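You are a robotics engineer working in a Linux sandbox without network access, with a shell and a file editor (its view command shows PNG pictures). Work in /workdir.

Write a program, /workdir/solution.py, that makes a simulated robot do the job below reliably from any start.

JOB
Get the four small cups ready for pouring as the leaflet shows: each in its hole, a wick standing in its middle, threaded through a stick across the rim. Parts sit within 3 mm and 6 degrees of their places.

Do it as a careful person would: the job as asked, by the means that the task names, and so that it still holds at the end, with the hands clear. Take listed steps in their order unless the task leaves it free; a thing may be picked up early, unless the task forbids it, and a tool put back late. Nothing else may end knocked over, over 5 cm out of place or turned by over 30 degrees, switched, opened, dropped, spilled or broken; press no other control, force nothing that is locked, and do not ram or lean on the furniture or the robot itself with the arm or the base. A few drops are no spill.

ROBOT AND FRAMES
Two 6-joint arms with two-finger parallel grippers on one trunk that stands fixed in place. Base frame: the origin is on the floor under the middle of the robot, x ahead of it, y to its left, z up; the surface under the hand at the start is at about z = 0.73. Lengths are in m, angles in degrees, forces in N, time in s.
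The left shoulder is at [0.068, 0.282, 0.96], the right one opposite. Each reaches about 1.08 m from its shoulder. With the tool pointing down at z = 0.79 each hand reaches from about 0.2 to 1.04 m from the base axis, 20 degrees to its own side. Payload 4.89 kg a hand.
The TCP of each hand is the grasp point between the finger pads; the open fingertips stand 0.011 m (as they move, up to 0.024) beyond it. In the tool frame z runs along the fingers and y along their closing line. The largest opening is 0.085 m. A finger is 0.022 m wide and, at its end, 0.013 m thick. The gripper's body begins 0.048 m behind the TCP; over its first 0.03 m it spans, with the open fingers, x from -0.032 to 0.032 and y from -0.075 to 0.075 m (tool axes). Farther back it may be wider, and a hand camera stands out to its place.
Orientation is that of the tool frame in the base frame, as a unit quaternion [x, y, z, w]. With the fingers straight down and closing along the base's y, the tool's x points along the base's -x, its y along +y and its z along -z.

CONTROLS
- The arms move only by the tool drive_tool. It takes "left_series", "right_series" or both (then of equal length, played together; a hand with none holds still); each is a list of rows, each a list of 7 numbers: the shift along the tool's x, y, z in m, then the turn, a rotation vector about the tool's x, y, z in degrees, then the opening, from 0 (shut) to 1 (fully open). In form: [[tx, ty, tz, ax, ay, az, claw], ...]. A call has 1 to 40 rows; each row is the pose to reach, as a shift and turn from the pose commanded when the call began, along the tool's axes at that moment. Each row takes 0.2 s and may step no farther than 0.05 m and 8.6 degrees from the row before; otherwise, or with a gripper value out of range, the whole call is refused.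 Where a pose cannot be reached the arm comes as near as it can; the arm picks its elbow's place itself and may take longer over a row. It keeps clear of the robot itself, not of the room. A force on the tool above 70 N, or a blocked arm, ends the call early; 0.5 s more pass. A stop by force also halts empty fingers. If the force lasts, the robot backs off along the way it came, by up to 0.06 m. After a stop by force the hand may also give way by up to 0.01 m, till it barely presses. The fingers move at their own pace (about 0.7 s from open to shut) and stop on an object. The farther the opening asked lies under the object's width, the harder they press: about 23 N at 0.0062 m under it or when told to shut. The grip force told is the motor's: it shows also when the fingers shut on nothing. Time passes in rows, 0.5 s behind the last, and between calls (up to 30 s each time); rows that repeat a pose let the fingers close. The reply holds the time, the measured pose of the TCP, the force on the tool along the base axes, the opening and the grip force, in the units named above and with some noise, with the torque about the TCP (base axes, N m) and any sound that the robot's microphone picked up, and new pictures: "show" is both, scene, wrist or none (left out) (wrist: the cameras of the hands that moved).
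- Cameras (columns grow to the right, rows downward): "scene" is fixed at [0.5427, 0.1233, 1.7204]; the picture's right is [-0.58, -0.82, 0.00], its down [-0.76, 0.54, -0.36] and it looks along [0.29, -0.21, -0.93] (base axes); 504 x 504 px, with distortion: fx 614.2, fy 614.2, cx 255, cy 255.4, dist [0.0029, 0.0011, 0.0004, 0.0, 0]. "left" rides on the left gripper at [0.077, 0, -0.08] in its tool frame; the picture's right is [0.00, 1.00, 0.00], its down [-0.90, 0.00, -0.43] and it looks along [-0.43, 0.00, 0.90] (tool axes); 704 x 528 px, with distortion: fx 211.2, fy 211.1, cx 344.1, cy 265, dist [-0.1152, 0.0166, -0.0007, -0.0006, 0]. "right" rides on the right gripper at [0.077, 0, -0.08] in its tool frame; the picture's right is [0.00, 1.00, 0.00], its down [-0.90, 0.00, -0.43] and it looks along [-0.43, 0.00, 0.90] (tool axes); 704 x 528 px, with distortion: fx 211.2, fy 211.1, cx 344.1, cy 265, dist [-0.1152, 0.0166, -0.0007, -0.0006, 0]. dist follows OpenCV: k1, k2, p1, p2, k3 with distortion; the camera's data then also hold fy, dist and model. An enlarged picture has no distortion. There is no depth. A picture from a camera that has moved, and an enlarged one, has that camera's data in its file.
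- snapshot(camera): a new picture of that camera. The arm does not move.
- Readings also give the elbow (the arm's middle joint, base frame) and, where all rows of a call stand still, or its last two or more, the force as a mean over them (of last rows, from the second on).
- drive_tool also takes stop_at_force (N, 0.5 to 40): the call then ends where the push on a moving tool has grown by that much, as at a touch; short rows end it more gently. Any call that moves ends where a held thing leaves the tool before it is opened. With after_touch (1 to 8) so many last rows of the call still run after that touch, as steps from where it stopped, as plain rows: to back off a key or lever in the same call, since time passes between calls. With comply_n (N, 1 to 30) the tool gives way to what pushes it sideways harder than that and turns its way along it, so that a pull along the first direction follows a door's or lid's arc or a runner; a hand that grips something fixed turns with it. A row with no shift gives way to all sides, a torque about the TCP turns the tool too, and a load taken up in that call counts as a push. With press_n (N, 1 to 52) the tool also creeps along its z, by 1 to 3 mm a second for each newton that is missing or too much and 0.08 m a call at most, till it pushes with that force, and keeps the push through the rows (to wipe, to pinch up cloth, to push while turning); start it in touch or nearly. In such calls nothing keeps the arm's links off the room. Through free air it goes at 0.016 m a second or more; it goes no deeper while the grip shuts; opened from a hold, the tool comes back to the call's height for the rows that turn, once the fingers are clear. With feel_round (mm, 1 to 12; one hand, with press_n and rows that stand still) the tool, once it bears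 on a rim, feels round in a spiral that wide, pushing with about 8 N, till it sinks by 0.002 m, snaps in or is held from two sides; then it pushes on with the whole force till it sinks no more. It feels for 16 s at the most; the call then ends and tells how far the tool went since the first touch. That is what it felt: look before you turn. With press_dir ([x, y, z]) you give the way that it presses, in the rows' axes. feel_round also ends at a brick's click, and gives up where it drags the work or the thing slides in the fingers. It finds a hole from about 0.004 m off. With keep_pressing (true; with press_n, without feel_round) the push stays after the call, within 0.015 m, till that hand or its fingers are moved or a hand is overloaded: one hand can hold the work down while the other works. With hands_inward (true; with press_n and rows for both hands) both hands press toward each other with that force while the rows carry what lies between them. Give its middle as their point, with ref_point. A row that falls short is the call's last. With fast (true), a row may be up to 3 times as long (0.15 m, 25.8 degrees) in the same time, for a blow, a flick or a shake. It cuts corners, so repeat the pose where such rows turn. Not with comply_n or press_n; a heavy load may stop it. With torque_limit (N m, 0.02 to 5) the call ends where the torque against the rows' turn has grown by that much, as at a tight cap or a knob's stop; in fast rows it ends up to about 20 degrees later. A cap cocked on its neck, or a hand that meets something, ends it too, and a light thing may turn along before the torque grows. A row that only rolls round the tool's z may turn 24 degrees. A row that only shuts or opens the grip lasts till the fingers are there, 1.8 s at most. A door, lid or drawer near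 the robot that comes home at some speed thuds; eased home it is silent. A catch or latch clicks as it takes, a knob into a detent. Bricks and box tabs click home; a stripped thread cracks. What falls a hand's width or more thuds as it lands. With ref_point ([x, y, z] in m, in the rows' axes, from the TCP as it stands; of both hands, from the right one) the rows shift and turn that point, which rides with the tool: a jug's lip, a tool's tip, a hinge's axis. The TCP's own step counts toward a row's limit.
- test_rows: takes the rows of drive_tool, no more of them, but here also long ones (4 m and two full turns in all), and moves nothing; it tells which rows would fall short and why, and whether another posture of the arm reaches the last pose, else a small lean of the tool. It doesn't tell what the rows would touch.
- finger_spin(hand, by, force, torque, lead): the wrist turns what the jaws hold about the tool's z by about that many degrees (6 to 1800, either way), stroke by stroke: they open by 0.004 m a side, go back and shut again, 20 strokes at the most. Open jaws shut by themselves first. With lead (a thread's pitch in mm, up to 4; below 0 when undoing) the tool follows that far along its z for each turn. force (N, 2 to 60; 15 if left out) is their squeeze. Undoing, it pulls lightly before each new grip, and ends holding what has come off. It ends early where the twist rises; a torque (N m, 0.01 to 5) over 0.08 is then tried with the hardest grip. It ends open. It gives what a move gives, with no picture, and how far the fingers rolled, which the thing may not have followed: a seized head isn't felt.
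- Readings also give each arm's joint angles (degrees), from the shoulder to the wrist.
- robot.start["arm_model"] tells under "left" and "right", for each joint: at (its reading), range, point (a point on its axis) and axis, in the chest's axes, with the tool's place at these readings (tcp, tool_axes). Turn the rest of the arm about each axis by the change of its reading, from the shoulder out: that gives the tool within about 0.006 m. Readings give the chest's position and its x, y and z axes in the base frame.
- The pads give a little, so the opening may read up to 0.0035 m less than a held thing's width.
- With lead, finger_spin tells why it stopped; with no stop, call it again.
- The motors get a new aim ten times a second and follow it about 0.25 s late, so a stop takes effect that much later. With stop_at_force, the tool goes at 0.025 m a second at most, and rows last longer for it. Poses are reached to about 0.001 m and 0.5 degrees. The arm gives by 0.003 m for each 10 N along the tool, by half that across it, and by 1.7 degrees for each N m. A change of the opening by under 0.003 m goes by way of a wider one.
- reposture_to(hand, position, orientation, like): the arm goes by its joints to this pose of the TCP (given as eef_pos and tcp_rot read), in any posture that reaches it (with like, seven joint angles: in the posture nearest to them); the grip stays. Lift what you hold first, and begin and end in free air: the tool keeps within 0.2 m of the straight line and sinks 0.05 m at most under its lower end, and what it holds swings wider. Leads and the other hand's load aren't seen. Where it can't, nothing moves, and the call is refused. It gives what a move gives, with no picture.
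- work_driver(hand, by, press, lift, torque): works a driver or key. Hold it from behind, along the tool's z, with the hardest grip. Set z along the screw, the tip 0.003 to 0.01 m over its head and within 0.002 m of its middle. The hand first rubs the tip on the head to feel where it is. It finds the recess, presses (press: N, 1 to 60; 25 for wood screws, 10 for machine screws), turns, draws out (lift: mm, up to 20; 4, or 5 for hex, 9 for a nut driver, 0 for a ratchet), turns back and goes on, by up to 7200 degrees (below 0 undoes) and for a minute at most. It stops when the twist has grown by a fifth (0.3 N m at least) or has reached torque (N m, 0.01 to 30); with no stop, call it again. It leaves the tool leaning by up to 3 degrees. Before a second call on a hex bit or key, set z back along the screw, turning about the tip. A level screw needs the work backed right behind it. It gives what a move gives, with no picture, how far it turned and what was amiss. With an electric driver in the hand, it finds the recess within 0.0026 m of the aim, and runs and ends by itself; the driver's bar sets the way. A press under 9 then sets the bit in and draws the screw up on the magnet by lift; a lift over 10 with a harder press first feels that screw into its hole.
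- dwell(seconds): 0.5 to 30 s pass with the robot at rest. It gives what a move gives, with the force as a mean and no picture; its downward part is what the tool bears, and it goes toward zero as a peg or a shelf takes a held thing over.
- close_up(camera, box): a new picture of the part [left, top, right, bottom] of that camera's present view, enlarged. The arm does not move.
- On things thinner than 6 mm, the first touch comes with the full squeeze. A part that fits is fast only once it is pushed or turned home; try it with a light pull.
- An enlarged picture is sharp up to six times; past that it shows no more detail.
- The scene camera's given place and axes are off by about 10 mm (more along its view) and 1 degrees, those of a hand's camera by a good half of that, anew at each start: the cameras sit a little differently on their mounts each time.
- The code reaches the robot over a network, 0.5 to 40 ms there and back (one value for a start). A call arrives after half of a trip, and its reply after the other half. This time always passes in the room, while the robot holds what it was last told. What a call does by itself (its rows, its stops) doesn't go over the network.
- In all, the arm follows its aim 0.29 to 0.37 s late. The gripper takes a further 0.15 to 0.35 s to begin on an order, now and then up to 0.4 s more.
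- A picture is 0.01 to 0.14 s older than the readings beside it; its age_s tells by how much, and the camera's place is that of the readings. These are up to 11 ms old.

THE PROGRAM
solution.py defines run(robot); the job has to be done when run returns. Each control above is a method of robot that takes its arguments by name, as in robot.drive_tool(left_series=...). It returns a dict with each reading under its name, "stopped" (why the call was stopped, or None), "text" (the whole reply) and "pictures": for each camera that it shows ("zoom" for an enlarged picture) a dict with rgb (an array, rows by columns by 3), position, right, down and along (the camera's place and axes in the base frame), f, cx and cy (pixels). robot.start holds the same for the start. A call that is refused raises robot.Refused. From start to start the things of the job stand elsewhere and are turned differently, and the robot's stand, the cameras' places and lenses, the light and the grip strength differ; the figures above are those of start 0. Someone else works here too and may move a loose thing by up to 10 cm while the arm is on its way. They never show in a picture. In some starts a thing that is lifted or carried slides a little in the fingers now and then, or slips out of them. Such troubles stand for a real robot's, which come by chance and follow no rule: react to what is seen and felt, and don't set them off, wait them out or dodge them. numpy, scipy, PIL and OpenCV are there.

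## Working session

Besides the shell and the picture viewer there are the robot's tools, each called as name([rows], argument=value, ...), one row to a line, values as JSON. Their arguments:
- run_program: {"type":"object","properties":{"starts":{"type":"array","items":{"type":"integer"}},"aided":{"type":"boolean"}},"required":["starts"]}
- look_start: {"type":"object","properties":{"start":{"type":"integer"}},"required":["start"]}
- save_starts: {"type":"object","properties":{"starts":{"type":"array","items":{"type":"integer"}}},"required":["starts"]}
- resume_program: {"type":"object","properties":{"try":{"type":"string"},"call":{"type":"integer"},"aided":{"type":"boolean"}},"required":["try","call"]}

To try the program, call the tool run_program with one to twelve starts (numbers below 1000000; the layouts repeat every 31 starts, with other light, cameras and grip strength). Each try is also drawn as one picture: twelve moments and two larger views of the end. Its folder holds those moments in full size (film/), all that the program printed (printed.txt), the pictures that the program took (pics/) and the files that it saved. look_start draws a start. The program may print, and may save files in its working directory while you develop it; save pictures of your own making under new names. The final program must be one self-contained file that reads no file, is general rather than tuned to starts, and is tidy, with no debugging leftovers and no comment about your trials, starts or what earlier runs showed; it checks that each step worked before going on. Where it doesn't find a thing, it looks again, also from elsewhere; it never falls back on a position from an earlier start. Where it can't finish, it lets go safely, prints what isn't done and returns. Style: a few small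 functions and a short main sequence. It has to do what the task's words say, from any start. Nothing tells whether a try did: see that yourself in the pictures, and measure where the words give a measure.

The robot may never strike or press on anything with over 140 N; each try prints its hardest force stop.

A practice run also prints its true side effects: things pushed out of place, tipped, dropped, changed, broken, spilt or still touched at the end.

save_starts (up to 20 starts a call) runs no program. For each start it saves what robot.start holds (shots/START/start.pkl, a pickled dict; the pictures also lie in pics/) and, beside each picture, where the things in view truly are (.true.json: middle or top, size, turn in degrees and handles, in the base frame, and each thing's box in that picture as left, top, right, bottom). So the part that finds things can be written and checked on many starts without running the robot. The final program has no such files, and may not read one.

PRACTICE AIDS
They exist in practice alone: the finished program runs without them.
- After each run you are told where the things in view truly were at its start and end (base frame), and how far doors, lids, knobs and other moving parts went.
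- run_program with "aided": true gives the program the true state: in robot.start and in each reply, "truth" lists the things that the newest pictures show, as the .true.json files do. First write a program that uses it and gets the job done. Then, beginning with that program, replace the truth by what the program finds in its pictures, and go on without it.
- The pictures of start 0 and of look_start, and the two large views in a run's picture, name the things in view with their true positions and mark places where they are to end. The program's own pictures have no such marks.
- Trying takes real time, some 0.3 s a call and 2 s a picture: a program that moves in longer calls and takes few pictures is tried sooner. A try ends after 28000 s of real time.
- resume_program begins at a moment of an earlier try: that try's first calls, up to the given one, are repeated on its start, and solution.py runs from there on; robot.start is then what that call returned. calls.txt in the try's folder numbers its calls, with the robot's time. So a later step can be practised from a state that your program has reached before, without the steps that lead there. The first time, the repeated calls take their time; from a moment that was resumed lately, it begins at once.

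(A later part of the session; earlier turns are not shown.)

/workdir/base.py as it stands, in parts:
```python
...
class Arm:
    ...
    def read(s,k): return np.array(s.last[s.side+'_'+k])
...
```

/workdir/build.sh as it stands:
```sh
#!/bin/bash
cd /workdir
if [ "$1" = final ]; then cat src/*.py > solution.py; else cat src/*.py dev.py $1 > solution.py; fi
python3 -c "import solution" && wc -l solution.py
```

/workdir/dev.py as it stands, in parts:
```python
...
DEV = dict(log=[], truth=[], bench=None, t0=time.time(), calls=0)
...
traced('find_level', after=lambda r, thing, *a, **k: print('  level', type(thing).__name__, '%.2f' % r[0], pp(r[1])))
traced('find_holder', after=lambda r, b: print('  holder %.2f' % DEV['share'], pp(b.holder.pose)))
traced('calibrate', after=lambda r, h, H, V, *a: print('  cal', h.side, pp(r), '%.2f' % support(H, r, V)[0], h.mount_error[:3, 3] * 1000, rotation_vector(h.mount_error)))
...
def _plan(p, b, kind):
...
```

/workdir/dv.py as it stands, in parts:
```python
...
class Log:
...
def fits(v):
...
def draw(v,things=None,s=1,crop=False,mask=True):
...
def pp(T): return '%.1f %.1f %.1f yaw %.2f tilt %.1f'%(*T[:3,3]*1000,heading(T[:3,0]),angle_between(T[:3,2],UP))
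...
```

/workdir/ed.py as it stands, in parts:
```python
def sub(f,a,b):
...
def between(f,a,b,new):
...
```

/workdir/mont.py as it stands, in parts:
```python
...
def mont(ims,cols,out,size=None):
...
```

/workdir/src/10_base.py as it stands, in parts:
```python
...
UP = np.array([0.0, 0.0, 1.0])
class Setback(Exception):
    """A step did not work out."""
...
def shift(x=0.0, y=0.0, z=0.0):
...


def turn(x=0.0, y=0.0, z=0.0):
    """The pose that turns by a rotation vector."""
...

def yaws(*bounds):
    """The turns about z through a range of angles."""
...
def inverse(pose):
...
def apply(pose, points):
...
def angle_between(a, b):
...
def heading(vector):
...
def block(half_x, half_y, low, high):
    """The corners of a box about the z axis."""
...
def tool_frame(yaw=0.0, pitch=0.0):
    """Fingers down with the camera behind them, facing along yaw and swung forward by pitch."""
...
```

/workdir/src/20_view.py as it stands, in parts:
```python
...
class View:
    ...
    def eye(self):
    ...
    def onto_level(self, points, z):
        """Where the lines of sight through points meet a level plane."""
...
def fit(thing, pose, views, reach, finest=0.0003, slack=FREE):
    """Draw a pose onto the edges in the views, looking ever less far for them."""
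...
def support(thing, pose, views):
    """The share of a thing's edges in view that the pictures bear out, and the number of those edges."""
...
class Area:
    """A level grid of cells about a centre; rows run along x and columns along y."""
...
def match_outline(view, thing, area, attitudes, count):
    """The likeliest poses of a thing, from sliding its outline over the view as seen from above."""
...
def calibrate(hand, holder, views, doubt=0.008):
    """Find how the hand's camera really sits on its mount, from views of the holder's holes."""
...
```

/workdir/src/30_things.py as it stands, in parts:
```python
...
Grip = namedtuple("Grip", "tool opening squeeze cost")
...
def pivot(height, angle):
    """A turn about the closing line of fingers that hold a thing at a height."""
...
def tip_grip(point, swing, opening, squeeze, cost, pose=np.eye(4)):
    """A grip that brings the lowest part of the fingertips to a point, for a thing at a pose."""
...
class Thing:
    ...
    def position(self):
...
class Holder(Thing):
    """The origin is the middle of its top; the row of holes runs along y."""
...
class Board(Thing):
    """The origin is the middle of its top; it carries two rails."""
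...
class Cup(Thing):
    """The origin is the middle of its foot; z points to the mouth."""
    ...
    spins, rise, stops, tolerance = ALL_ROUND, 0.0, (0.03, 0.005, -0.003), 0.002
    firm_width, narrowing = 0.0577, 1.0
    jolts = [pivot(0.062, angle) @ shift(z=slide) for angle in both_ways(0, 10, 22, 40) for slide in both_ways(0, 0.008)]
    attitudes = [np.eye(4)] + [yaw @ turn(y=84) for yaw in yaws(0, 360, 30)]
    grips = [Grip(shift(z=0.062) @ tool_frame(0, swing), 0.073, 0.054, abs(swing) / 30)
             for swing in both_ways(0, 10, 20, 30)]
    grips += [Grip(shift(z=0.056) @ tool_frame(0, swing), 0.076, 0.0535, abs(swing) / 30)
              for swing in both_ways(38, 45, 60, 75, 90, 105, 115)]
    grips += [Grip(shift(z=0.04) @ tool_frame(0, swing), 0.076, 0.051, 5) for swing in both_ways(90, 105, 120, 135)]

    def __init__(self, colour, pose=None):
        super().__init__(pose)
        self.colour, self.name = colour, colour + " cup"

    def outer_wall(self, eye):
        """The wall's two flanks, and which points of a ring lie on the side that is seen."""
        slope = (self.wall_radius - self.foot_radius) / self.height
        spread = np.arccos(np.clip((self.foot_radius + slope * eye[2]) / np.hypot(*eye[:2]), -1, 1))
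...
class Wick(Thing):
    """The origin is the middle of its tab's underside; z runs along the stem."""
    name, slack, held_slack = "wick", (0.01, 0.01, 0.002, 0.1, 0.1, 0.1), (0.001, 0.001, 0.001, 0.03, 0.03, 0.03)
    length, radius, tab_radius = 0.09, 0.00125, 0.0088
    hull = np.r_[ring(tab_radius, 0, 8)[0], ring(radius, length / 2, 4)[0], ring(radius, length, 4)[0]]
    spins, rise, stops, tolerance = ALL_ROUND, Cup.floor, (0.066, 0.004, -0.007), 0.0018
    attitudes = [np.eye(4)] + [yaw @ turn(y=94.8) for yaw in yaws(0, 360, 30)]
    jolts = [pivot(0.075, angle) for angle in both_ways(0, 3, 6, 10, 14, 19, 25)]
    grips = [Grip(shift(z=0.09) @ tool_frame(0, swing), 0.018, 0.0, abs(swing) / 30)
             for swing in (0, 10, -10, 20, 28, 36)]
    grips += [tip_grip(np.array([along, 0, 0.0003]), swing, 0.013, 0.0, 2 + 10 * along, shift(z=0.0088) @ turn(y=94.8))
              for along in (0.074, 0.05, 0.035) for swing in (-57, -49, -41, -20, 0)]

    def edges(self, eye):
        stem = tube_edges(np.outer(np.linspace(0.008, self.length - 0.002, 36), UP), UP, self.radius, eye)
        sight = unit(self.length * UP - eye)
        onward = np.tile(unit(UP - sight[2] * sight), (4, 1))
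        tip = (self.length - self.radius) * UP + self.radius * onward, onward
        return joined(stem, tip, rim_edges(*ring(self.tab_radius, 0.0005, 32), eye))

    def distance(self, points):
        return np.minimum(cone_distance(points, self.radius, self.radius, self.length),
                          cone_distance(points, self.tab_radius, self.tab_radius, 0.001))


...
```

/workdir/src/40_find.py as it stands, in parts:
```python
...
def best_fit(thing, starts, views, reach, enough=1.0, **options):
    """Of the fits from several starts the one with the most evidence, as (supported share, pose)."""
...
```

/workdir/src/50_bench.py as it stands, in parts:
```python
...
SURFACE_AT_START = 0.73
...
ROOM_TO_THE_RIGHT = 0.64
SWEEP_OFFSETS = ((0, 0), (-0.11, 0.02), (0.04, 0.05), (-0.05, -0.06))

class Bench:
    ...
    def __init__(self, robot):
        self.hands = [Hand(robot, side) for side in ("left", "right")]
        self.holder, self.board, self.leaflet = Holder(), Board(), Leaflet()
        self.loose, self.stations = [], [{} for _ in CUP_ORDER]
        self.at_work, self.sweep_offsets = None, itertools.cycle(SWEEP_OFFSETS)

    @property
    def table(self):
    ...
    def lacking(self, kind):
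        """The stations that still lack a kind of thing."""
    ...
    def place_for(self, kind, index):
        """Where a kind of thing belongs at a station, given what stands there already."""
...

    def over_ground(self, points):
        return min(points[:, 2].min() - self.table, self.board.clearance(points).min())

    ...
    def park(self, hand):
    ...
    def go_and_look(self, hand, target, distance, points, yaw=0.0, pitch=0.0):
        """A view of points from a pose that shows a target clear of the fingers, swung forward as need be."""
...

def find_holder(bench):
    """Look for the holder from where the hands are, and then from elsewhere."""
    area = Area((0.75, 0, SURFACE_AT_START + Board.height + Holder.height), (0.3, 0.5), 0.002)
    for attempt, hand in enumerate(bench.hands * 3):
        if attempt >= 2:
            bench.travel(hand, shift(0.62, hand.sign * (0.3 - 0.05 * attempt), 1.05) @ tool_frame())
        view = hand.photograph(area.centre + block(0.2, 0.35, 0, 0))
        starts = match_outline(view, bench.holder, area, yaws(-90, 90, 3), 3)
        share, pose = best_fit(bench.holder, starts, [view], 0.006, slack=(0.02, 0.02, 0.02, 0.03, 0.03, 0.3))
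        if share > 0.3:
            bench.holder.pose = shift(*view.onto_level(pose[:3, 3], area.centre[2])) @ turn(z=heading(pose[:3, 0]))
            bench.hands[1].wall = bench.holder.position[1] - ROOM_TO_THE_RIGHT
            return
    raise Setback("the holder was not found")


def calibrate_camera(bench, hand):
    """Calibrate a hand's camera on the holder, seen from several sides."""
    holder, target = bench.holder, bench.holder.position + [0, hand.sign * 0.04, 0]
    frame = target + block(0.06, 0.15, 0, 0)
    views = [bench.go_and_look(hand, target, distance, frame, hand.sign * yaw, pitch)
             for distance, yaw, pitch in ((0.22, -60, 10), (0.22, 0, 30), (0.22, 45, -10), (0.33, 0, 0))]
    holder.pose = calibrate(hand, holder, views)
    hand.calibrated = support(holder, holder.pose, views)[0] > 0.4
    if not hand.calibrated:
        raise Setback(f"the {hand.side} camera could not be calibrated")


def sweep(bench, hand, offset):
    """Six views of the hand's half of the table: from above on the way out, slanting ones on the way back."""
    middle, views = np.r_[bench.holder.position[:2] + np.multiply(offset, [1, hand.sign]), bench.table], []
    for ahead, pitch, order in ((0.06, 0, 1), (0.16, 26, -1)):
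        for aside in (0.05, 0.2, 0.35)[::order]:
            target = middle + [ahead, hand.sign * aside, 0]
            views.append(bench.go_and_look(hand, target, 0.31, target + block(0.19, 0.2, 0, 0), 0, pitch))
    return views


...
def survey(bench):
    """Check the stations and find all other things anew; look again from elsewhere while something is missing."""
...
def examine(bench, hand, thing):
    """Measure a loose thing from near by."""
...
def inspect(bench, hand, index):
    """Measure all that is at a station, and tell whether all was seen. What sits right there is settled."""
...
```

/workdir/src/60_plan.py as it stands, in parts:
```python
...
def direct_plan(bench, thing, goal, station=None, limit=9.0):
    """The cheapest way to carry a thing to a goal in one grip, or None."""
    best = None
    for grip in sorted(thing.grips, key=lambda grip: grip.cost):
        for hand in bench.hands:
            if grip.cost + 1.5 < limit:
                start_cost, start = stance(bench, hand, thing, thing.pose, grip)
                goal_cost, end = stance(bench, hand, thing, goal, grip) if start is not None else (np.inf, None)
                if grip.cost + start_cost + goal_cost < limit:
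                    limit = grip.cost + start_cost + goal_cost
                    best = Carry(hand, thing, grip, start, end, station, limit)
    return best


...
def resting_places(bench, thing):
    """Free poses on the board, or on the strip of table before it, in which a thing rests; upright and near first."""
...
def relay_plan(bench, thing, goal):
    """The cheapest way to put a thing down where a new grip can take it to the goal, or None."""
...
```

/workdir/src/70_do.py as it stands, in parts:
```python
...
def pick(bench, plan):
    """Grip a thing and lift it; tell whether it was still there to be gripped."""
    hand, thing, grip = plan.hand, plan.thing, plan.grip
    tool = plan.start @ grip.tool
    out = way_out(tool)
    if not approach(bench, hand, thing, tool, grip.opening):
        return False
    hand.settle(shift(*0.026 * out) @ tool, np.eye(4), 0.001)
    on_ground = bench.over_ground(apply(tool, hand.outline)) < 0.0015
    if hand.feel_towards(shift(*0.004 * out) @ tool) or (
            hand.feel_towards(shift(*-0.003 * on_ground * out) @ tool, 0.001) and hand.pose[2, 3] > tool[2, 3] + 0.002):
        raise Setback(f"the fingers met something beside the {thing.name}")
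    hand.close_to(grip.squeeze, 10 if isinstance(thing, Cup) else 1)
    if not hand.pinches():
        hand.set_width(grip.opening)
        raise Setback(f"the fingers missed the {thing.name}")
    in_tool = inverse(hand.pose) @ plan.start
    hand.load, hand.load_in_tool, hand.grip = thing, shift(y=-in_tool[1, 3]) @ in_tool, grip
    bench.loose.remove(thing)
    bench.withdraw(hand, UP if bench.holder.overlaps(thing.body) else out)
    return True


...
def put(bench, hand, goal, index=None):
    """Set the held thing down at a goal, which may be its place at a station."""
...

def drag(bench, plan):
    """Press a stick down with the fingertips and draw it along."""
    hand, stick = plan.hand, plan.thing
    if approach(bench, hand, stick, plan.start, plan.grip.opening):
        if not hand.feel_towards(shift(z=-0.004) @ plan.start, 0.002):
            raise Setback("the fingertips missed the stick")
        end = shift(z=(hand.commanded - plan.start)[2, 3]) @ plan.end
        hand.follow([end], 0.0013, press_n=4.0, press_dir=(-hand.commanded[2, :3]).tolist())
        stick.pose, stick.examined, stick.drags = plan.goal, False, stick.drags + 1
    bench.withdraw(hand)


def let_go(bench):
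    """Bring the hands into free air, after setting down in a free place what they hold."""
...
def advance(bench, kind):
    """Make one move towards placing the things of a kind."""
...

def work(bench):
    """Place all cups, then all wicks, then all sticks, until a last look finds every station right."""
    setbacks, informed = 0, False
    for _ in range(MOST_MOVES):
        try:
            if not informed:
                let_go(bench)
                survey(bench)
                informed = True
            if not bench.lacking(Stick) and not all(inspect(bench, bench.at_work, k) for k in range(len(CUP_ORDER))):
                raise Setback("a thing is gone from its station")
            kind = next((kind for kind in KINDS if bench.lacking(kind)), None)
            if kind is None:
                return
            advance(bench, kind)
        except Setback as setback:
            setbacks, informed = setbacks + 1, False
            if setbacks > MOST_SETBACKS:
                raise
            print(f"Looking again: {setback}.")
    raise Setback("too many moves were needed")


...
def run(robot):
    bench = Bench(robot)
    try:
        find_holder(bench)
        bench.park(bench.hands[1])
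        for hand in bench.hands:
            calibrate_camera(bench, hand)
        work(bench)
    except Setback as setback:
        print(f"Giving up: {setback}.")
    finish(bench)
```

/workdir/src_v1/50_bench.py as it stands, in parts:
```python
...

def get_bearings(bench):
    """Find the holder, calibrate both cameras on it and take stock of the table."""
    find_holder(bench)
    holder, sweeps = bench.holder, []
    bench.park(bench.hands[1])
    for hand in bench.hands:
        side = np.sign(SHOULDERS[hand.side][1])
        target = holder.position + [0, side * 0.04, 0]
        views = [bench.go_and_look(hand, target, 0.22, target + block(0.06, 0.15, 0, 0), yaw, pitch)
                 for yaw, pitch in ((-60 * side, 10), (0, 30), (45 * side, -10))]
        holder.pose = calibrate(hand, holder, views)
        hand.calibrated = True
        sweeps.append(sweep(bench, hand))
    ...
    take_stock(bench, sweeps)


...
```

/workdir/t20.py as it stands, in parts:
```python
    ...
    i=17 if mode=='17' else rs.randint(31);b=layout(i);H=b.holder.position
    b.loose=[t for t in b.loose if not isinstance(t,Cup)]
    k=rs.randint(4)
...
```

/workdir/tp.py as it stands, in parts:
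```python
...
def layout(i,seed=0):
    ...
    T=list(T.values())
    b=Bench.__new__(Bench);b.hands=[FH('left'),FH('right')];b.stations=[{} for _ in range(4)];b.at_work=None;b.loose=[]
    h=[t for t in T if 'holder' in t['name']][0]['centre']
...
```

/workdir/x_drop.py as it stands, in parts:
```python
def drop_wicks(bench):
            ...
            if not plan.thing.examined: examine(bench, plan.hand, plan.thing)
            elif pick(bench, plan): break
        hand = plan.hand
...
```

```bash
cd /workdir && cp -r src src_v4 && cat ed.py && python3 - <<'E'
from ed import *
sub('3',"""    grips += [Grip(shift(z=0.04) @ tool_frame(0, swing), 0.076, 0.051, 5) for swing in both_ways(90, 105, 120, 135)]
""","""    grips += [Grip(shift(z=height) @ tool_frame(0, swing), opening, squeeze, 3)
              for height, opening, squeeze in ((0.04, 0.076, 0.051), (0.02, 0.068, 0.0475))
              for swing in both_ways(90, 105, 112, 120, 135)]
    grips += [Grip(shift(0.025, 0, 0.031) @ turn(y=-90) @ turn(z=side) @ turn(y=swing), 0.078, 0.0595, 5)
              for side in (90, -90) for swing in (0, 7.5)]
""")
sub('3',"""for swing in (-57, -49, -41, -20, 0)]
""","""for swing in (-57, -49, -41, -20, 0)]
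    grips += [tip_grip(np.array([0.019, 0, 0.004]), swing, 0.011, 0.0, 4, shift(z=0.0088) @ turn(y=94.8))
              for swing in both_ways(0, 15, 30)]
""")
sub('3',"""    jolts = [pivot(0.075, angle) for angle in both_ways(0, 3, 6, 10, 14, 19, 25)]
""","""    jolts = [pivot(0.075, angle) @ shift(z=-slide)
             for angle in both_ways(0, 3, 6, 10, 14, 19, 25) for slide in (0, 0.005, 0.01, 0.015, 0.02)]
""")
sub('7',"""shift(y=-in_tool[1, 3]) @ in_tool""","""shift(y=(inverse(grip.tool) - in_tool)[1, 3]) @ in_tool""")
E
sed -i 's/b.loose=\[t for t in b.loose if not isinstance(t,Cup)\]/b.loose=[t for t in b.loose if not isinstance(t,Cup)]\n    if i==17: b.leaflet.pose=shift(1.0148,-0.014,0.734)@turn(z=4.9)/' t20.py
(python3 t20.py 0 16 17 > o1.txt &  python3 t20.py 1 24 far > o2.txt; wait); cat o1.txt o2.txt; grep -h "level Leaflet" runs/01[3-8]*/printed.txt | head -30;  grep -h "  cal left" runs/01[3-8]*/printed.txt | cut -c1-40| head -30
```

```text
def sub(f,a,b):
    f='/workdir/'+(f if '.' in f else {'1':'src/10_base.py','2':'src/20_view.py','3':'src/30_things.py','4':'src/40_find.py','5':'src/50_bench.py','6':'src/60_plan.py','7':'src/70_do.py'}[f])
    s=open(f).read(); assert s.count(a)==1,(f,a,s.count(a)); open(f,'w').write(s.replace(a,b))
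def between(f,a,b,new):
    f='/workdir/'+(f if '.' in f else {'1':'src/10_base.py','2':'src/20_view.py','3':'src/30_things.py','4':'src/40_find.py','5':'src/50_bench.py','6':'src/60_plan.py','7':'src/70_do.py'}[f])
    s=open(f).read(); assert s.count(a)==1,(f,a,s.count(a)); i=s.index(a); j=s.index(b,i+1) if b else len(s); open(f,'w').write(s[:i]+new+s[j:])
17 [787. -55.] [195. -21.] 37 2s NONE
17 [787. -55.] [192. -12.] -19 2s ry c7.7 z20 -19/30->-90/28  | ry c2.6 z62 -90/54->30/30 OK
17 [787. -55.] [188. -65.] -22 2s ry c7.5 z40 -22/23->-90/21  | ry c2.6 z62 -90/54->30/30 OK
17 [787. -55.] [185. -32.] -11 2s rg c7.7 z40 -11/30->90/28  | lg c3.1 z62 99/55->-30/30 OK
17 [787. -55.] [194. -27.] 14 2s rg c7.4 z20 14/23->90/21  | lg c3.1 z62 99/55->-30/30 OK
17 [787. -55.] [198. -76.] 27 2s ro c9.2 z40 27/23->-60/21  | ro c3.5 z56 -52/48->-30/38 OK
17 [787. -55.] [183.  -5.] -38 2s rb c8.6 z31 53/17->1/16  | rb c2.6 z62 -90/54->30/30 OK
17 [787. -55.] [184. -31.] -7 2s rb c8.2 z40 -7/23->-60/21  | rb c3.8 z56 -52/48->45/38 OK
17 [787. -55.] [185. -21.] -28 2s ry c8.5 z31 63/17->2/31  | ry c2.6 z62 -90/54->30/30 OK
17 [787. -55.] [187.  20.] 7 2s rb c8.7 z40 7/30->-60/28  | rb c3.8 z56 -52/48->45/38 OK
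17 [787. -55.] [187. -32.] 37 2s rb c8.6 z40 37/23->-60/21  | rb c3.8 z56 -52/48->45/38 OK
17 [787. -55.] [188.  29.] -6 2s ro c9.0 z31 87/38->0/10  | ro c2.5 z62 -90/54->30/30 OK
17 [787. -55.] [193. -88.] 38 2s rb c8.8 z31 125/38->0/10  | rb c2.6 z62 -90/54->30/30 OK
17 [787. -55.] [184.  75.] 25 2s lo c10.2 z31 -67/31->-1/16  | lo c3.1 z62 99/55->-30/30 OK
17 [787. -55.] [189. -11.] -36 2s rg c8.5 z31 56/24->0/10  | rg c2.5 z62 -90/54->30/30 OK
17 [787. -55.] [186. -58.] 36 2s ry c7.4 z40 36/23->-90/21  | ry c2.6 z62 -90/54->30/30 OK
bad 1
5 [737. -55.] [ 186. -200.] -71 2s ry c7.7 z56 109/7->87/17  | ry c2.5 z62 -90/54->30/30 OK
16 [737.  -5.] [201. -11.] 165 3s lg c4.1 z56 -15/22->75/60  | rg c0.6 z62 30/0->30/0 OK
4 [787.  -5.] [191. 245.] 89 2s lo c9.8 z31 -2/17->-1/16  | lo c3.1 z62 99/55->-30/30 OK
23 [737. -55.] [192.   2.] 147 0s ry c3.2 z56 147/37->45/45 OK
23 [737. -55.] [ 188. -191.] 64 2s rg c8.9 z31 -26/8->-29/16  | lg c2.8 z62 51/55->-30/30 OK
2 [737.  -5.] [ 186. -176.] 27 2s rb c7.1 z40 27/8->60/6  | lb c2.7 z62 51/55->-30/30 OK
10 [737.  -5.] [197. -79.] 143 0s rb c4.5 z56 -37/37->90/45 OK
9 [737.  45.] [189.  60.] -33 3s lo c7.8 z40 -32/17->60/6  | lo c2.9 z56 60/46->-30/38 OK
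7 [737.  -5.] [202.  64.] 169 0s ly c3.6 z56 -16/26->-135/60 OK
29 [ 737. -105.] [196. -95.] 111 0s ry c3.6 z56 111/44->30/38 OK
16 [737.  -5.] [190.  56.] -107 0s rb c4.4 z56 73/37->90/45 OK
19 [737. -55.] [ 199. -192.] -155 0s ry c3.3 z56 25/22->-45/60 OK
15 [ 737. -105.] [203. -57.] 176 0s ry c3.4 z56 1/26->-45/60 OK
30 [787.  45.] [191. 135.] 61 2s lg c9.3 z31 -31/24->-0/10  | lg c3.1 z62 99/55->-30/30 OK
17 [787. -55.] [188. -83.] 110 2s ro c8.9 z31 18/24->-0/10  | lo c3.1 z62 99/55->-30/30 OK
22 [737.  -5.] [183. 216.] -85 2s ly c8.9 z31 5/8->2/31  | ry c2.5 z62 -90/54->30/30 OK
27 [737.  -5.] [196. 212.] 51 2s lo c8.7 z31 -39/8->-30/6  | lo c2.9 z62 51/55->-30/30 OK
18 [737. -55.] [185. 233.] -117 0s lb c4.2 z56 -117/44->-45/38 OK
11 [ 787. -105.] [203. -45.] 158 0s ro c4.8 z56 -22/22->120/60 OK
30 [787.  45.] [187. 202.] 28 2s ly c9.4 z40 -152/30->120/28  | ry c3.1 z56 -52/48->30/38 OK
20 [ 787. -105.] [ 195. -200.] 172 0s ro c5.0 z56 -3/26->120/60 OK
21 [737.  -5.] [214.  64.] 90 2s lg c8.5 z31 -2/31->-30/6  | lg c2.9 z62 51/55->-30/30 OK
1 [737. -55.] [196. -28.] -32 2s lb c7.3 z20 -32/30->-90/28  | rb c3.0 z62 -99/55->30/30 OK
26 [737.  45.] [191. 207.] 59 2s lo c8.8 z31 -31/8->-30/6  | lo c2.9 z56 60/46->-30/38 OK
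bad 0
  level Leaflet 0.66 (981.1 62.5 733.3 y-1.2 t0.0)
  level Leaflet 0.57 (975.5 -119.1 733.0 y0.1 t0.0)
  level Leaflet 0.67 (1023.1 10.6 733.2 y-2.6 t0.0)
  level Leaflet 0.63 (965.7 -74.4 733.2 y0.2 t0.0)
  level Leaflet 0.53 (976.9 25.3 733.2 y-1.8 t0.0)
  level Leaflet 0.61 (975.5 -19.2 732.9 y-0.0 t0.0)
  level Leaflet 0.54 (1035.5 -72.1 732.9 y0.5 t0.0)
  level Leaflet 0.61 (947.1 -72.7 733.6 y0.4 t0.0)
  level Leaflet 0.56 (1035.8 -71.6 732.8 y0.5 t0.0)
  level Leaflet 0.54 (947.3 -73.3 733.8 y0.5 t0.0)
  level Leaflet 0.73 (1025.3 -16.2 732.6 y1.1 t0.0)
  level Leaflet 0.61 (1014.8 -14.0 734.0 y4.9 t0.0)
  level Leaflet 0.62 (987.7 -143.4 733.1 y-1.0 t0.0)
  level Leaflet 0.74 (1022.9 12.5 733.2 y-2.5 t0.0)
  cal left (736.8 -5.0 767.3 y-0.1 t0.0)
  cal left (736.7 -104.4 767.2 y0.1 t0.0
  cal left (786.9 -5.0 767.4 y0.1 t0.0) 
  cal left (736.9 -54.8 766.8 y-0.1 t0.0
  cal left (736.8 45.3 767.1 y-0.0 t0.0)
  cal left (737.1 -4.6 767.1 y-0.0 t0.0)
  cal left (787.1 -54.8 766.9 y-0.1 t0.0
  cal left (736.8 -4.7 767.3 y-0.1 t0.0)
  cal left (787.1 -54.8 767.0 y-0.2 t0.0
  cal left (736.6 -4.8 767.4 y-0.3 t0.0)
  cal left (787.3 -4.9 766.9 y-0.0 t0.0)
  cal left (786.8 -55.0 767.0 y-0.0 t0.0
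  cal left (736.8 -105.0 767.4 y-0.2 t0.
  cal left (786.8 -5.0 767.3 y0.0 t0.0) 
```

```bash
cd /workdir && cat > t22.py <<'E'
from dv import *
L=Log('018_start29');v=L[60];print([(t['name'],t['centre'],t['tilt']) for t in v.e['truth'] if 'wick' in t['name']])
v0=L[59];w0=fits(v0)[0].pose
g=[g for g in Wick.grips[:6] if abs(angle_between(-g.tool[:3,2],UP)-20)<1][0]
P=v.tool@inverse(g.tool);w=Wick(P);print(pp(P))
for k,j in enumerate(Wick.jolts[:12]):
    p=fit(w,P@j,[v],0.003,slack=w.held_slack);print(k,pp(p),apply(p,0.045*UP)*1000,support(w,p,[v]))
E
python3 t22.py; (python3 t19.py 0 30 > o1.txt &  python3 t19.py 1 30 > o2.txt; wait); cat o1.txt o2.txt | grep -c OK;  cat o1.txt o2.txt | grep "NONE\|z2[0-9]"
```

```text
[('long wick', [0.72, 0.145, 0.784], 0), ('long wick', [0.763, 0.097, 0.784], 0), ('long wick', [0.806, 0.145, 0.784], 0), ('long wick', [0.848, 0.099, 0.881], 0)]
848.6 99.5 858.4 yaw -15.37 tilt 0.3
0 848.6 99.4 858.4 yaw -15.37 tilt 0.1 [848.45  99.42 903.4 ] (np.float64(0.5237399318117476), 78)
1 848.6 99.4 853.4 yaw -15.37 tilt 0.2 [848.43  99.43 898.42] (np.float64(0.5143544806237886), 82)
2 848.6 99.4 848.4 yaw -15.36 tilt 0.1 [848.48  99.43 893.4 ] (np.float64(0.5552101709899486), 88)
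3 848.5 99.5 843.3 yaw -15.37 tilt 0.1 [848.38  99.46 888.32] (np.float64(0.5826005956081817), 92)
4 847.4 99.8 837.4 yaw -15.36 tilt 0.4 [847.63  99.68 882.35] (np.float64(0.8234355591137231), 88)
5 845.0 100.4 858.6 yaw -15.35 tilt 2.9 [847.19  99.77 903.58] (np.float64(0.5007029813104195), 78)
6 844.4 100.5 853.5 yaw -15.35 tilt 2.9 [846.64  99.93 898.39] (np.float64(0.558776240595778), 84)
7 844.0 100.7 848.3 yaw -15.35 tilt 2.9 [846.21 100.04 893.28] (np.float64(0.6013266752148207), 84)
8 843.7 100.8 843.1 yaw -15.35 tilt 3.1 [845.99 100.12 888.06] (np.float64(0.7613214650568355), 82)
9 845.7 100.3 839.7 yaw -15.35 tilt 2.5 [847.59  99.69 884.63] (np.float64(0.7923351677282207), 84)
10 852.2 98.4 858.4 yaw -15.38 tilt 3.1 [849.82  99.06 903.35] (np.float64(0.5304279094143491), 78)
11 853.0 98.2 853.8 yaw -15.38 tilt 3.0 [850.8   98.79 898.76] (np.float64(0.5488171343473665), 82)
58
26 [100. 185.] -104 4s l c11.4 z21 -104/15->90/15 840.0 246.4 747.4 yaw -90.00 tilt 94.8 | l c5.4 z87 90/57->-30/38 OK
13 [ 81. 220.] -166 1s NONE
2 [115.  -5.] -114 5s l c11.5 z21 -114/15->90/15 840.0 196.4 747.4 yaw -90.00 tilt 94.8 | l c5.4 z87 90/57->-30/38 OK
7 [109.  39.] -115 5s l c11.6 z21 -115/15->90/15 840.0 196.4 747.4 yaw -90.00 tilt 94.8 | l c5.4 z87 90/57->-45/38 OK
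14 [185. 325.] 20 3s l c11.0 z21 20/15->90/15 890.0 146.4 747.4 yaw -90.00 tilt 94.8 | l c5.5 z87 90/57->-30/38 OK
9 [ 73. -58.] 104 5s l c13.1 z20 106/33->90/30 840.0 166.4 747.4 yaw -90.00 tilt 94.8 | l c5.0 z87 90/57->-30/38 OK
14 [ 72. 164.] -77 3s NONE
```

```bash
cd /workdir && python3 - <<'E'
from ed import *
sub('5',"""        self.at_work, self.sweep_offsets = None, itertools.cycle(SWEEP_OFFSETS)
""","""        self.at_work, self.sweep_offsets, self.failed_grips = None, itertools.cycle(SWEEP_OFFSETS), []
""")
sub('5',"""    def over_ground(self, points):""",'''    def grips(self, thing):
        """The grips for a thing, cheapest first; each failure makes a grip dearer, so that another is tried."""
        return sorted((grip._replace(cost=grip.cost + 0.5 * sum(grip.tool is other.tool for other in self.failed_grips))
                       for grip in thing.grips), key=lambda grip: grip.cost)

    def over_ground(self, points):''')
s=open('src/60_plan.py').read();assert s.count("sorted(thing.grips, key=lambda grip: grip.cost)")==2
open('src/60_plan.py','w').write(s.replace("sorted(thing.grips, key=lambda grip: grip.cost)","bench.grips(thing)"))
between('7',"    elif pick(bench, plan):","\n\ndef work",'''    else:
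        carry(bench, plan)
''')
sub('7',"def drag(bench, plan):",'''def carry(bench, plan):
    """Take a thing to its goal, and look how it sits if that is at a station."""
    try:
        if not pick(bench, plan):
            return
        put(bench, plan.hand, plan.goal, plan.station)
    except Setback:
        bench.failed_grips.append(plan.grip)
        raise
    if plan.station is not None and not inspect(bench, plan.hand, plan.station):
        raise Setback("a thing is gone from its station")


def drag(bench, plan):''')
sub('tp.py',"b.at_work=None;","b.at_work=None;b.failed_grips=[];")
E
cat x_drop.py; cat > x_cup.py <<'E'
ALLG=list(Cup.grips)
def zs(g): return round(g.tool[2,3]*1000)
def work(bench):
    survey(bench)
    for n,z in enumerate((20,31,31,20,31,None)):
        for attempt in range(3):
            try:
                cup=[t for t in bench.loose if isinstance(t,Cup) and t.colour=='yellow'][0]
                examine(bench,bench.hands[1],cup)
                goal=bench.place_for(Cup,3)
                if z is None:
                    Cup.grips=ALLG;plan=direct_plan(bench,cup,goal,3) or relay_plan(bench,cup,goal)
                else:
                    Cup.grips=[g for g in ALLG if zs(g)==z]
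                    rests=[r for r in resting_places(bench,cup) if r[2,2]<0.5 and abs(r[0,2])<0.6]
                    np.random.RandomState(n+int(DEV['t0'])%100).shuffle(rests)
                    plan=next(filter(None,(direct_plan(bench,cup,r,None,14) for r in rests)),None)
                if plan is None: print('no plan',z);break
                _plan(plan,bench,Cup);carry(bench,plan);break
            except Setback as e:
                print('Looking again:',e);Cup.grips=ALLG;let_go(bench);survey(bench)
E
./build.sh x_cup.py
```

```text
def drop_wicks(bench):
    H = bench.holder.position
    if H[1] > -0.03: spots = [(H + [0.11, 0.1, 0.1], 35, 0), (H + [0.1, -0.1, 0.1], -35, 0), (bench.place_for(Cup, 1)[:3, 3] + [0.008, 0.008, 0.165], 12, 0)]
    else: spots = [(H + [0.1, 0.1, 0.1], 20, 0), (H + [0.12, -0.1, 0.08], 0, -35), (H + [0.02, -0.083, 0.16], 0, 0)]
    for spot, tilt, swing in spots:
        while True:
            plan = next_plan(bench, Wick)
            if not plan.thing.examined: examine(bench, plan.hand, plan.thing)
            elif pick(bench, plan): break
        hand = plan.hand
        tool = placed(tool_frame(hand.facing(spot), -swing) @ turn(x=tilt), spot)
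        bench.travel(hand, bench.raised(tool, hand.outline, UP))
        hand.feel_towards(tool)
        hand.load = None
        hand.set_width(0.03)
        bench.withdraw(hand)
    print('dropped, call', DEV['calls'])
    raise Setback('test drop')
_advance = advance
def advance(bench, kind):
    if kind is Wick and not DEV.get('dropped'):
        DEV['dropped'] = True
        drop_wicks(bench)
    _advance(bench, kind)
1767 solution.py
```

run_program(starts=[17,48], aided=true)

```text
start 17: the program ran to its end; ended at 145 s after 89 calls; force stops 0; side effects: none; picture: runs/019_start17/film.png
truly, at the start (base frame, m): small paper cup middle [0.895, -0.096, 0.77], turned 0.0 degrees; long wick middle [0.77, 0.195, 0.784], turned 0.0 degrees; drilled craft stick middle [0.762, -0.358, 0.74], turned -24.0 degrees; small paper cup middle [0.877, 0.063, 0.77], turned -5.0 degrees; long wick middle [0.813, 0.147, 0.784], turned 0.0 degrees; drilled craft stick middle [0.811, -0.31, 0.752], turned -90.0 degrees; small paper cup middle [0.939, -0.196, 0.77], turned -146.0 degrees; long wick middle [0.856, 0.195, 0.784], turned 0.0 degrees; drilled craft stick middle [0.909, -0.407, 0.737], turned -112.0 degrees; small paper cup middle [0.974, -0.063, 0.756], turned -68.0 degrees; long wick middle [0.899, 0.147, 0.784], turned 0.0 degrees; drilled craft stick middle [0.984, -0.382, 0.732], turned 71.0 degrees; polka dot cup holder middle [0.787, -0.055, 0.753], turned -90.0 degrees; cup board middle [0.835, -0.07, 0.74], turned -90.0 degrees
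truly, at the end (base frame, m): small paper cup middle [0.895, -0.096, 0.77], turned 0.0 degrees; long wick middle [0.77, 0.195, 0.784], turned 0.0 degrees; drilled craft stick middle [0.762, -0.358, 0.74], turned -24.0 degrees; small paper cup middle [0.877, 0.063, 0.77], turned -5.0 degrees; long wick middle [0.813, 0.147, 0.784], turned 0.0 degrees; drilled craft stick middle [0.811, -0.31, 0.752], turned -90.0 degrees; small paper cup middle [0.939, -0.196, 0.77], turned -146.0 degrees; long wick middle [0.856, 0.195, 0.784], turned 0.0 degrees; drilled craft stick middle [0.909, -0.407, 0.737], turned -112.0 degrees; small paper cup middle [0.974, -0.063, 0.756], turned -68.0 degrees; long wick middle [0.899, 0.147, 0.784], turned 0.0 degrees; drilled craft stick middle [0.984, -0.382, 0.732], turned 71.0 degrees
 y-146.0 t0
    found yellow cup (943.3 -54.9 752.7 y-21.6 t83.2) err [-1.   0.3  0.4] true y-68.0 t83
    found stick (908.8 -407.2 737.5 y68.4 t7.0) err [-0.2 -0.2  0.5] true y-112.0 t7
    found stick (810.7 -310.1 752.7 y-89.8 t2.2) err [-0.3 -0.1  0.7] true y-90.0 t0
    found stick (761.6 -358.1 741.0 y-24.4 t1.6) err [-0.4 -0.1  1. ] true y-24.0 t0
    found stick (984.3 -382.5 731.9 y70.6 t1.2) err [ 0.3 -0.5 -0.1] true y71.0 t0
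    found wick (812.9 146.9 739.3 y0.0 t0.2) err [ 0.  -0.1  0.3] true y0.0 t0
    found wick (855.9 194.9 739.4 y0.0 t0.3) err [ 0.  -0.3  0.4] true y0.0 t0
    found wick (769.9 195.1 739.3 y0.0 t0.1) err [-0.   0.1  0.3] true y0.0 t0
    found wick (898.7 146.8 739.4 y0.0 t0.0) err [-0.3 -0.2  0.4] true y0.0 t0
    see  wick [21, 22] True 0.27/0.69 (812.9 147.1 739.6 y-0.0 t0.1) err [-0.1  0.   0.6] true y0.0 t0
    see  wick [23, 24] True 0.70 (856.0 195.0 739.4 y-0.0 t0.2) err [ 0.1 -0.1  0.4] true y0.0 t0
    see  wick [25, 26] True 0.68 (770.1 194.9 739.0 y-0.0 t0.2) err [ 0.2 -0.2 -0. ] true y0.0 t0
    see  wick [27, 28] True 0.75 (899.2 147.0 738.9 y-0.0 t0.2) err [ 0.4 -0.  -0.1] true y0.0 t0
  stock 21s views 9 call 60 missing [0, 0, 0]
    see  yellow cup [29, 30] True 0.84 (943.8 -54.7 752.9 y-14.6 t84.0) err [-0.3  0.8  0.1] true y-68.0 t83
no plan 20
    see  yellow cup [31, 32] True 0.82 (943.5 -55.0 753.6 y-14.1 t84.1) err [-0.6  0.6  0.8] true y-68.0 t83
no plan 31
    see  yellow cup [33, 34] True 0.83 (943.5 -54.9 753.5 y-14.0 t84.1) err [-0.6  0.6  0.7] true y-68.0 t83
no plan 31
    see  yellow cup [35, 36] True 0.82 (943.5 -55.0 753.6 y-14.1 t84.1) err [-0.6  0.5  0.8] true y-68.0 t83
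no plan 20
    see  yellow cup [37, 38] True 0.84 (943.4 -55.0 753.7 y-14.0 t84.0) err [-0.6  0.5  0.9] true y-68.0 t83
no plan 31
    see  yellow cup [39, 40] True 0.84 (943.6 -55.0 753.4 y-14.1 t84.0) err [-0.5  0.5  0.6] true y-68.0 t83
no plan None
Not done: the cup at the orange cup's hole.
Not done: the wick at the orange cup's hole.
Not done: the stick at the orange cup's hole.
Not done: the cup at the green cup's hole.
Not done: the wick at the green cup's hole.
Not done: the stick at the green cup's hole.
Not done: the cup at the blue cup's hole.
Not done: the wick at the blue cup's hole.
Not done: the stick at the blue cup's hole.
Not done: the cup at the yellow cup's hole.
Not done: the wick at the yellow cup's hole.
Not done: the stick at the yellow cup's hole.
real 195 cpu 38 clock 145 calls 89 pictures 41

start 48: the program ran to its end; ended at 25 s after 14 calls; force stops 0; side effects: none; picture: runs/019_start48/film.png
truly, at the start (base frame, m): small paper cup middle [0.895, -0.096, 0.77], turned 0.0 degrees; long wick middle [0.77, 0.195, 0.784], turned 0.0 degrees; drilled craft stick middle [0.762, -0.358, 0.74], turned -24.0 degrees; small paper cup middle [0.877, 0.063, 0.77], turned -5.0 degrees; long wick middle [0.813, 0.147, 0.784], turned 0.0 degrees; drilled craft stick middle [0.811, -0.31, 0.752], turned -90.0 degrees; small paper cup middle [0.939, -0.196, 0.77], turned -146.0 degrees; long wick middle [0.856, 0.195, 0.784], turned 0.0 degrees; drilled craft stick middle [0.909, -0.407, 0.737], turned -112.0 degrees; small paper cup middle [0.974, -0.063, 0.756], turned -68.0 degrees; long wick middle [0.899, 0.147, 0.784], turned 0.0 degrees; drilled craft stick middle [0.984, -0.382, 0.732], turned 71.0 degrees
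truly, at the end (base frame, m): small paper cup middle [0.895, -0.096, 0.77], turned 0.0 degrees; long wick middle [0.77, 0.195, 0.784], turned 0.0 degrees; drilled craft stick middle [0.762, -0.358, 0.74], turned -24.0 degrees; small paper cup middle [0.877, 0.063, 0.77], turned -5.0 degrees; long wick middle [0.813, 0.147, 0.784], turned 0.0 degrees; drilled craft stick middle [0.811, -0.31, 0.752], turned -90.0 degrees; small paper cup middle [0.939, -0.196, 0.77], turned -146.0 degrees; long wick middle [0.856, 0.195, 0.784], turned 0.0 degrees; drilled craft stick middle [0.909, -0.407, 0.737], turned -112.0 degrees; small paper cup middle [0.974, -0.063, 0.756], turned -68.0 degrees; long wick middle [0.899, 0.147, 0.784], turned 0.0 degrees; drilled craft stick middle [0.984, -0.382, 0.732], turned 71.0 degrees
  holder 0.44 (761.3 -49.3 767.0 y-14.3 t0.0)
  cal left (757.4 -50.4 767.7 y-14.1 t0.0) 0.16 [ 1.4 -2.8 -2. ] [ 0.2 -0.2  0. ]
Giving up: the left camera could not be calibrated.
Not done: the cup at the orange cup's hole.
Not done: the wick at the orange cup's hole.
Not done: the stick at the orange cup's hole.
Not done: the cup at the green cup's hole.
Not done: the wick at the green cup's hole.
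Not done: the stick at the green cup's hole.
Not done: the cup at the blue cup's hole.
Not done: the wick at the blue cup's hole.
Not done: the stick at the blue cup's hole.
Not done: the cup at the yellow cup's hole.
Not done: the wick at the yellow cup's hole.
Not done: the stick at the yellow cup's hole.
real 29 cpu 4 clock 25 calls 14 pictures 5
```

```bash
cd /workdir && python3 - <<'E'
from dv import *
L=Log('019_start48')
for h in L.hands.values(): h.mount_error=np.eye(4);h.calibrated=False
H=Holder(shift(0.7613,-0.0493,0.767)@turn(z=-14.3));T=Holder(shift(0.787,-0.055,0.767))
mont([draw(L[0],[H]),draw(L[0],[T]),draw(L[1],[H]),draw(L[4],[H])],2,'v/a.png',700)
E
```

```text
(no output)
```

View /workdir/v/a.png

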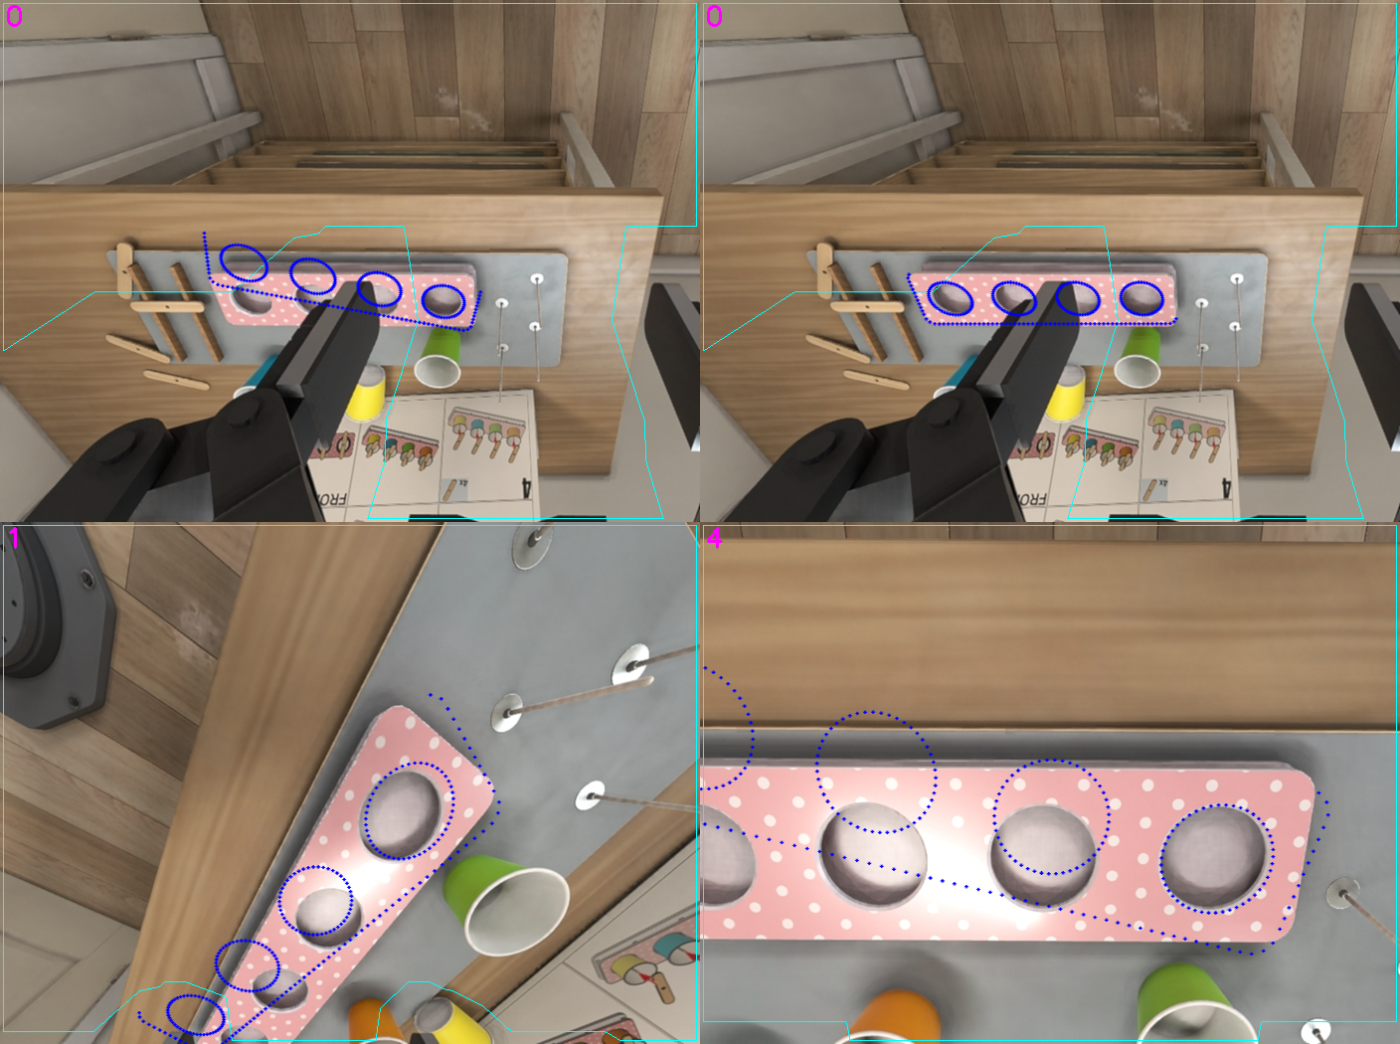

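```bash
cd /workdir && python3 - <<'E'
from ed import *
between('5',"def find_holder(bench):","def sweep(",'''def find_holder(bench, hand, spot):
    """Look for the holder about a spot on the table."""
    area = Area((*spot, SURFACE_AT_START + Board.height + Holder.height), (0.2, 0.35), 0.002)
    view = bench.go_and_look(hand, area.centre, 0.36, area.centre + block(0.16, 0.32, 0, 0))
    starts = match_outline(view, bench.holder, area, yaws(-90, 90, 3), 3)
    share, pose = best_fit(bench.holder, starts, [view], 0.006, slack=(0.02, 0.02, 0.02, 0.03, 0.03, 0.3))
    if share < 0.3:
        raise Setback("the holder is not seen")
    bench.holder.pose = shift(*view.onto_level(pose[:3, 3], area.centre[2])) @ turn(z=heading(pose[:3, 0]))
    bench.hands[1].wall = bench.holder.position[1] - ROOM_TO_THE_RIGHT


def calibrate_camera(bench, hand):
    """Calibrate a hand's camera on the holder, seen from several sides."""
    holder, target = bench.holder, bench.holder.position + [0, hand.sign * 0.04, 0]
    frame, hand.mount_error = target + block(0.06, 0.15, 0, 0), np.eye(4)
    views = [bench.go_and_look(hand, target, distance, frame, hand.sign * yaw, pitch)
             for distance, yaw, pitch in ((0.22, -60, 10), (0.22, 0, 30), (0.22, 45, -10), (0.33, 0, 0))]
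    pose = calibrate(hand, holder, views)
    hand.calibrated = support(holder, pose, views)[0] > 0.5
    if not hand.calibrated:
        hand.mount_error = np.eye(4)
        raise Setback(f"the {hand.side} camera could not be calibrated")
    holder.pose = pose


def get_bearings(bench):
    """Find the holder and calibrate both cameras on it; start over from elsewhere if that fails."""
    bench.park(bench.hands[1])
    for spot in SEARCH_SPOTS:
        try:
            find_holder(bench, bench.hands[0], spot)
            for hand in bench.hands:
                calibrate_camera(bench, hand)
            return
        except Setback as setback:
            print(f"Looking again: {setback}.")
    raise Setback("the holder was not found")


''')
sub('5',"    frame, hand.mount_error = target + block(0.06, 0.15, 0, 0), np.eye(4)\n","    frame = target + block(0.06, 0.15, 0, 0)\n")
sub('5',"SWEEP_OFFSETS = ","SEARCH_SPOTS = ((0.76, 0.0), (0.7, 0.12), (0.8, -0.12), (0.62, -0.05), (0.85, 0.2))\nSWEEP_OFFSETS = ")
sub('7',"""        find_holder(bench)
        bench.park(bench.hands[1])
        for hand in bench.hands:
            calibrate_camera(bench, hand)
""","""        get_bearings(bench)
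""")
sub('dev.py',"after=lambda r, b: print('  holder","after=lambda r, b, *a: print('  holder")
sub('x_cup.py',"    survey(bench)\n    for n","    survey(bench)\n    while len(bench.lacking(Cup))>1:\n        try: advance(bench,Cup)\n        except Setback as e: print('Looking again:',e);let_go(bench);survey(bench)\n    for n")
E
grep -h "  cal " runs/01[0-9]*/printed.txt | awk '{print $8}' | sort | tr '\n' ' '; ./build.sh x_cup.py
```

```text
0.16 0.51 0.57 0.61 0.61 0.61 0.62 0.62 0.62 0.63 0.63 0.64 0.64 0.64 0.64 0.65 0.65 0.66 0.66 0.66 0.66 0.67 0.67 0.68 0.68 0.68 0.69 0.70 0.70 0.71 0.72 0.73 0.75 0.75 0.75 0.75 0.76 0.76 0.77 1780 solution.py
```

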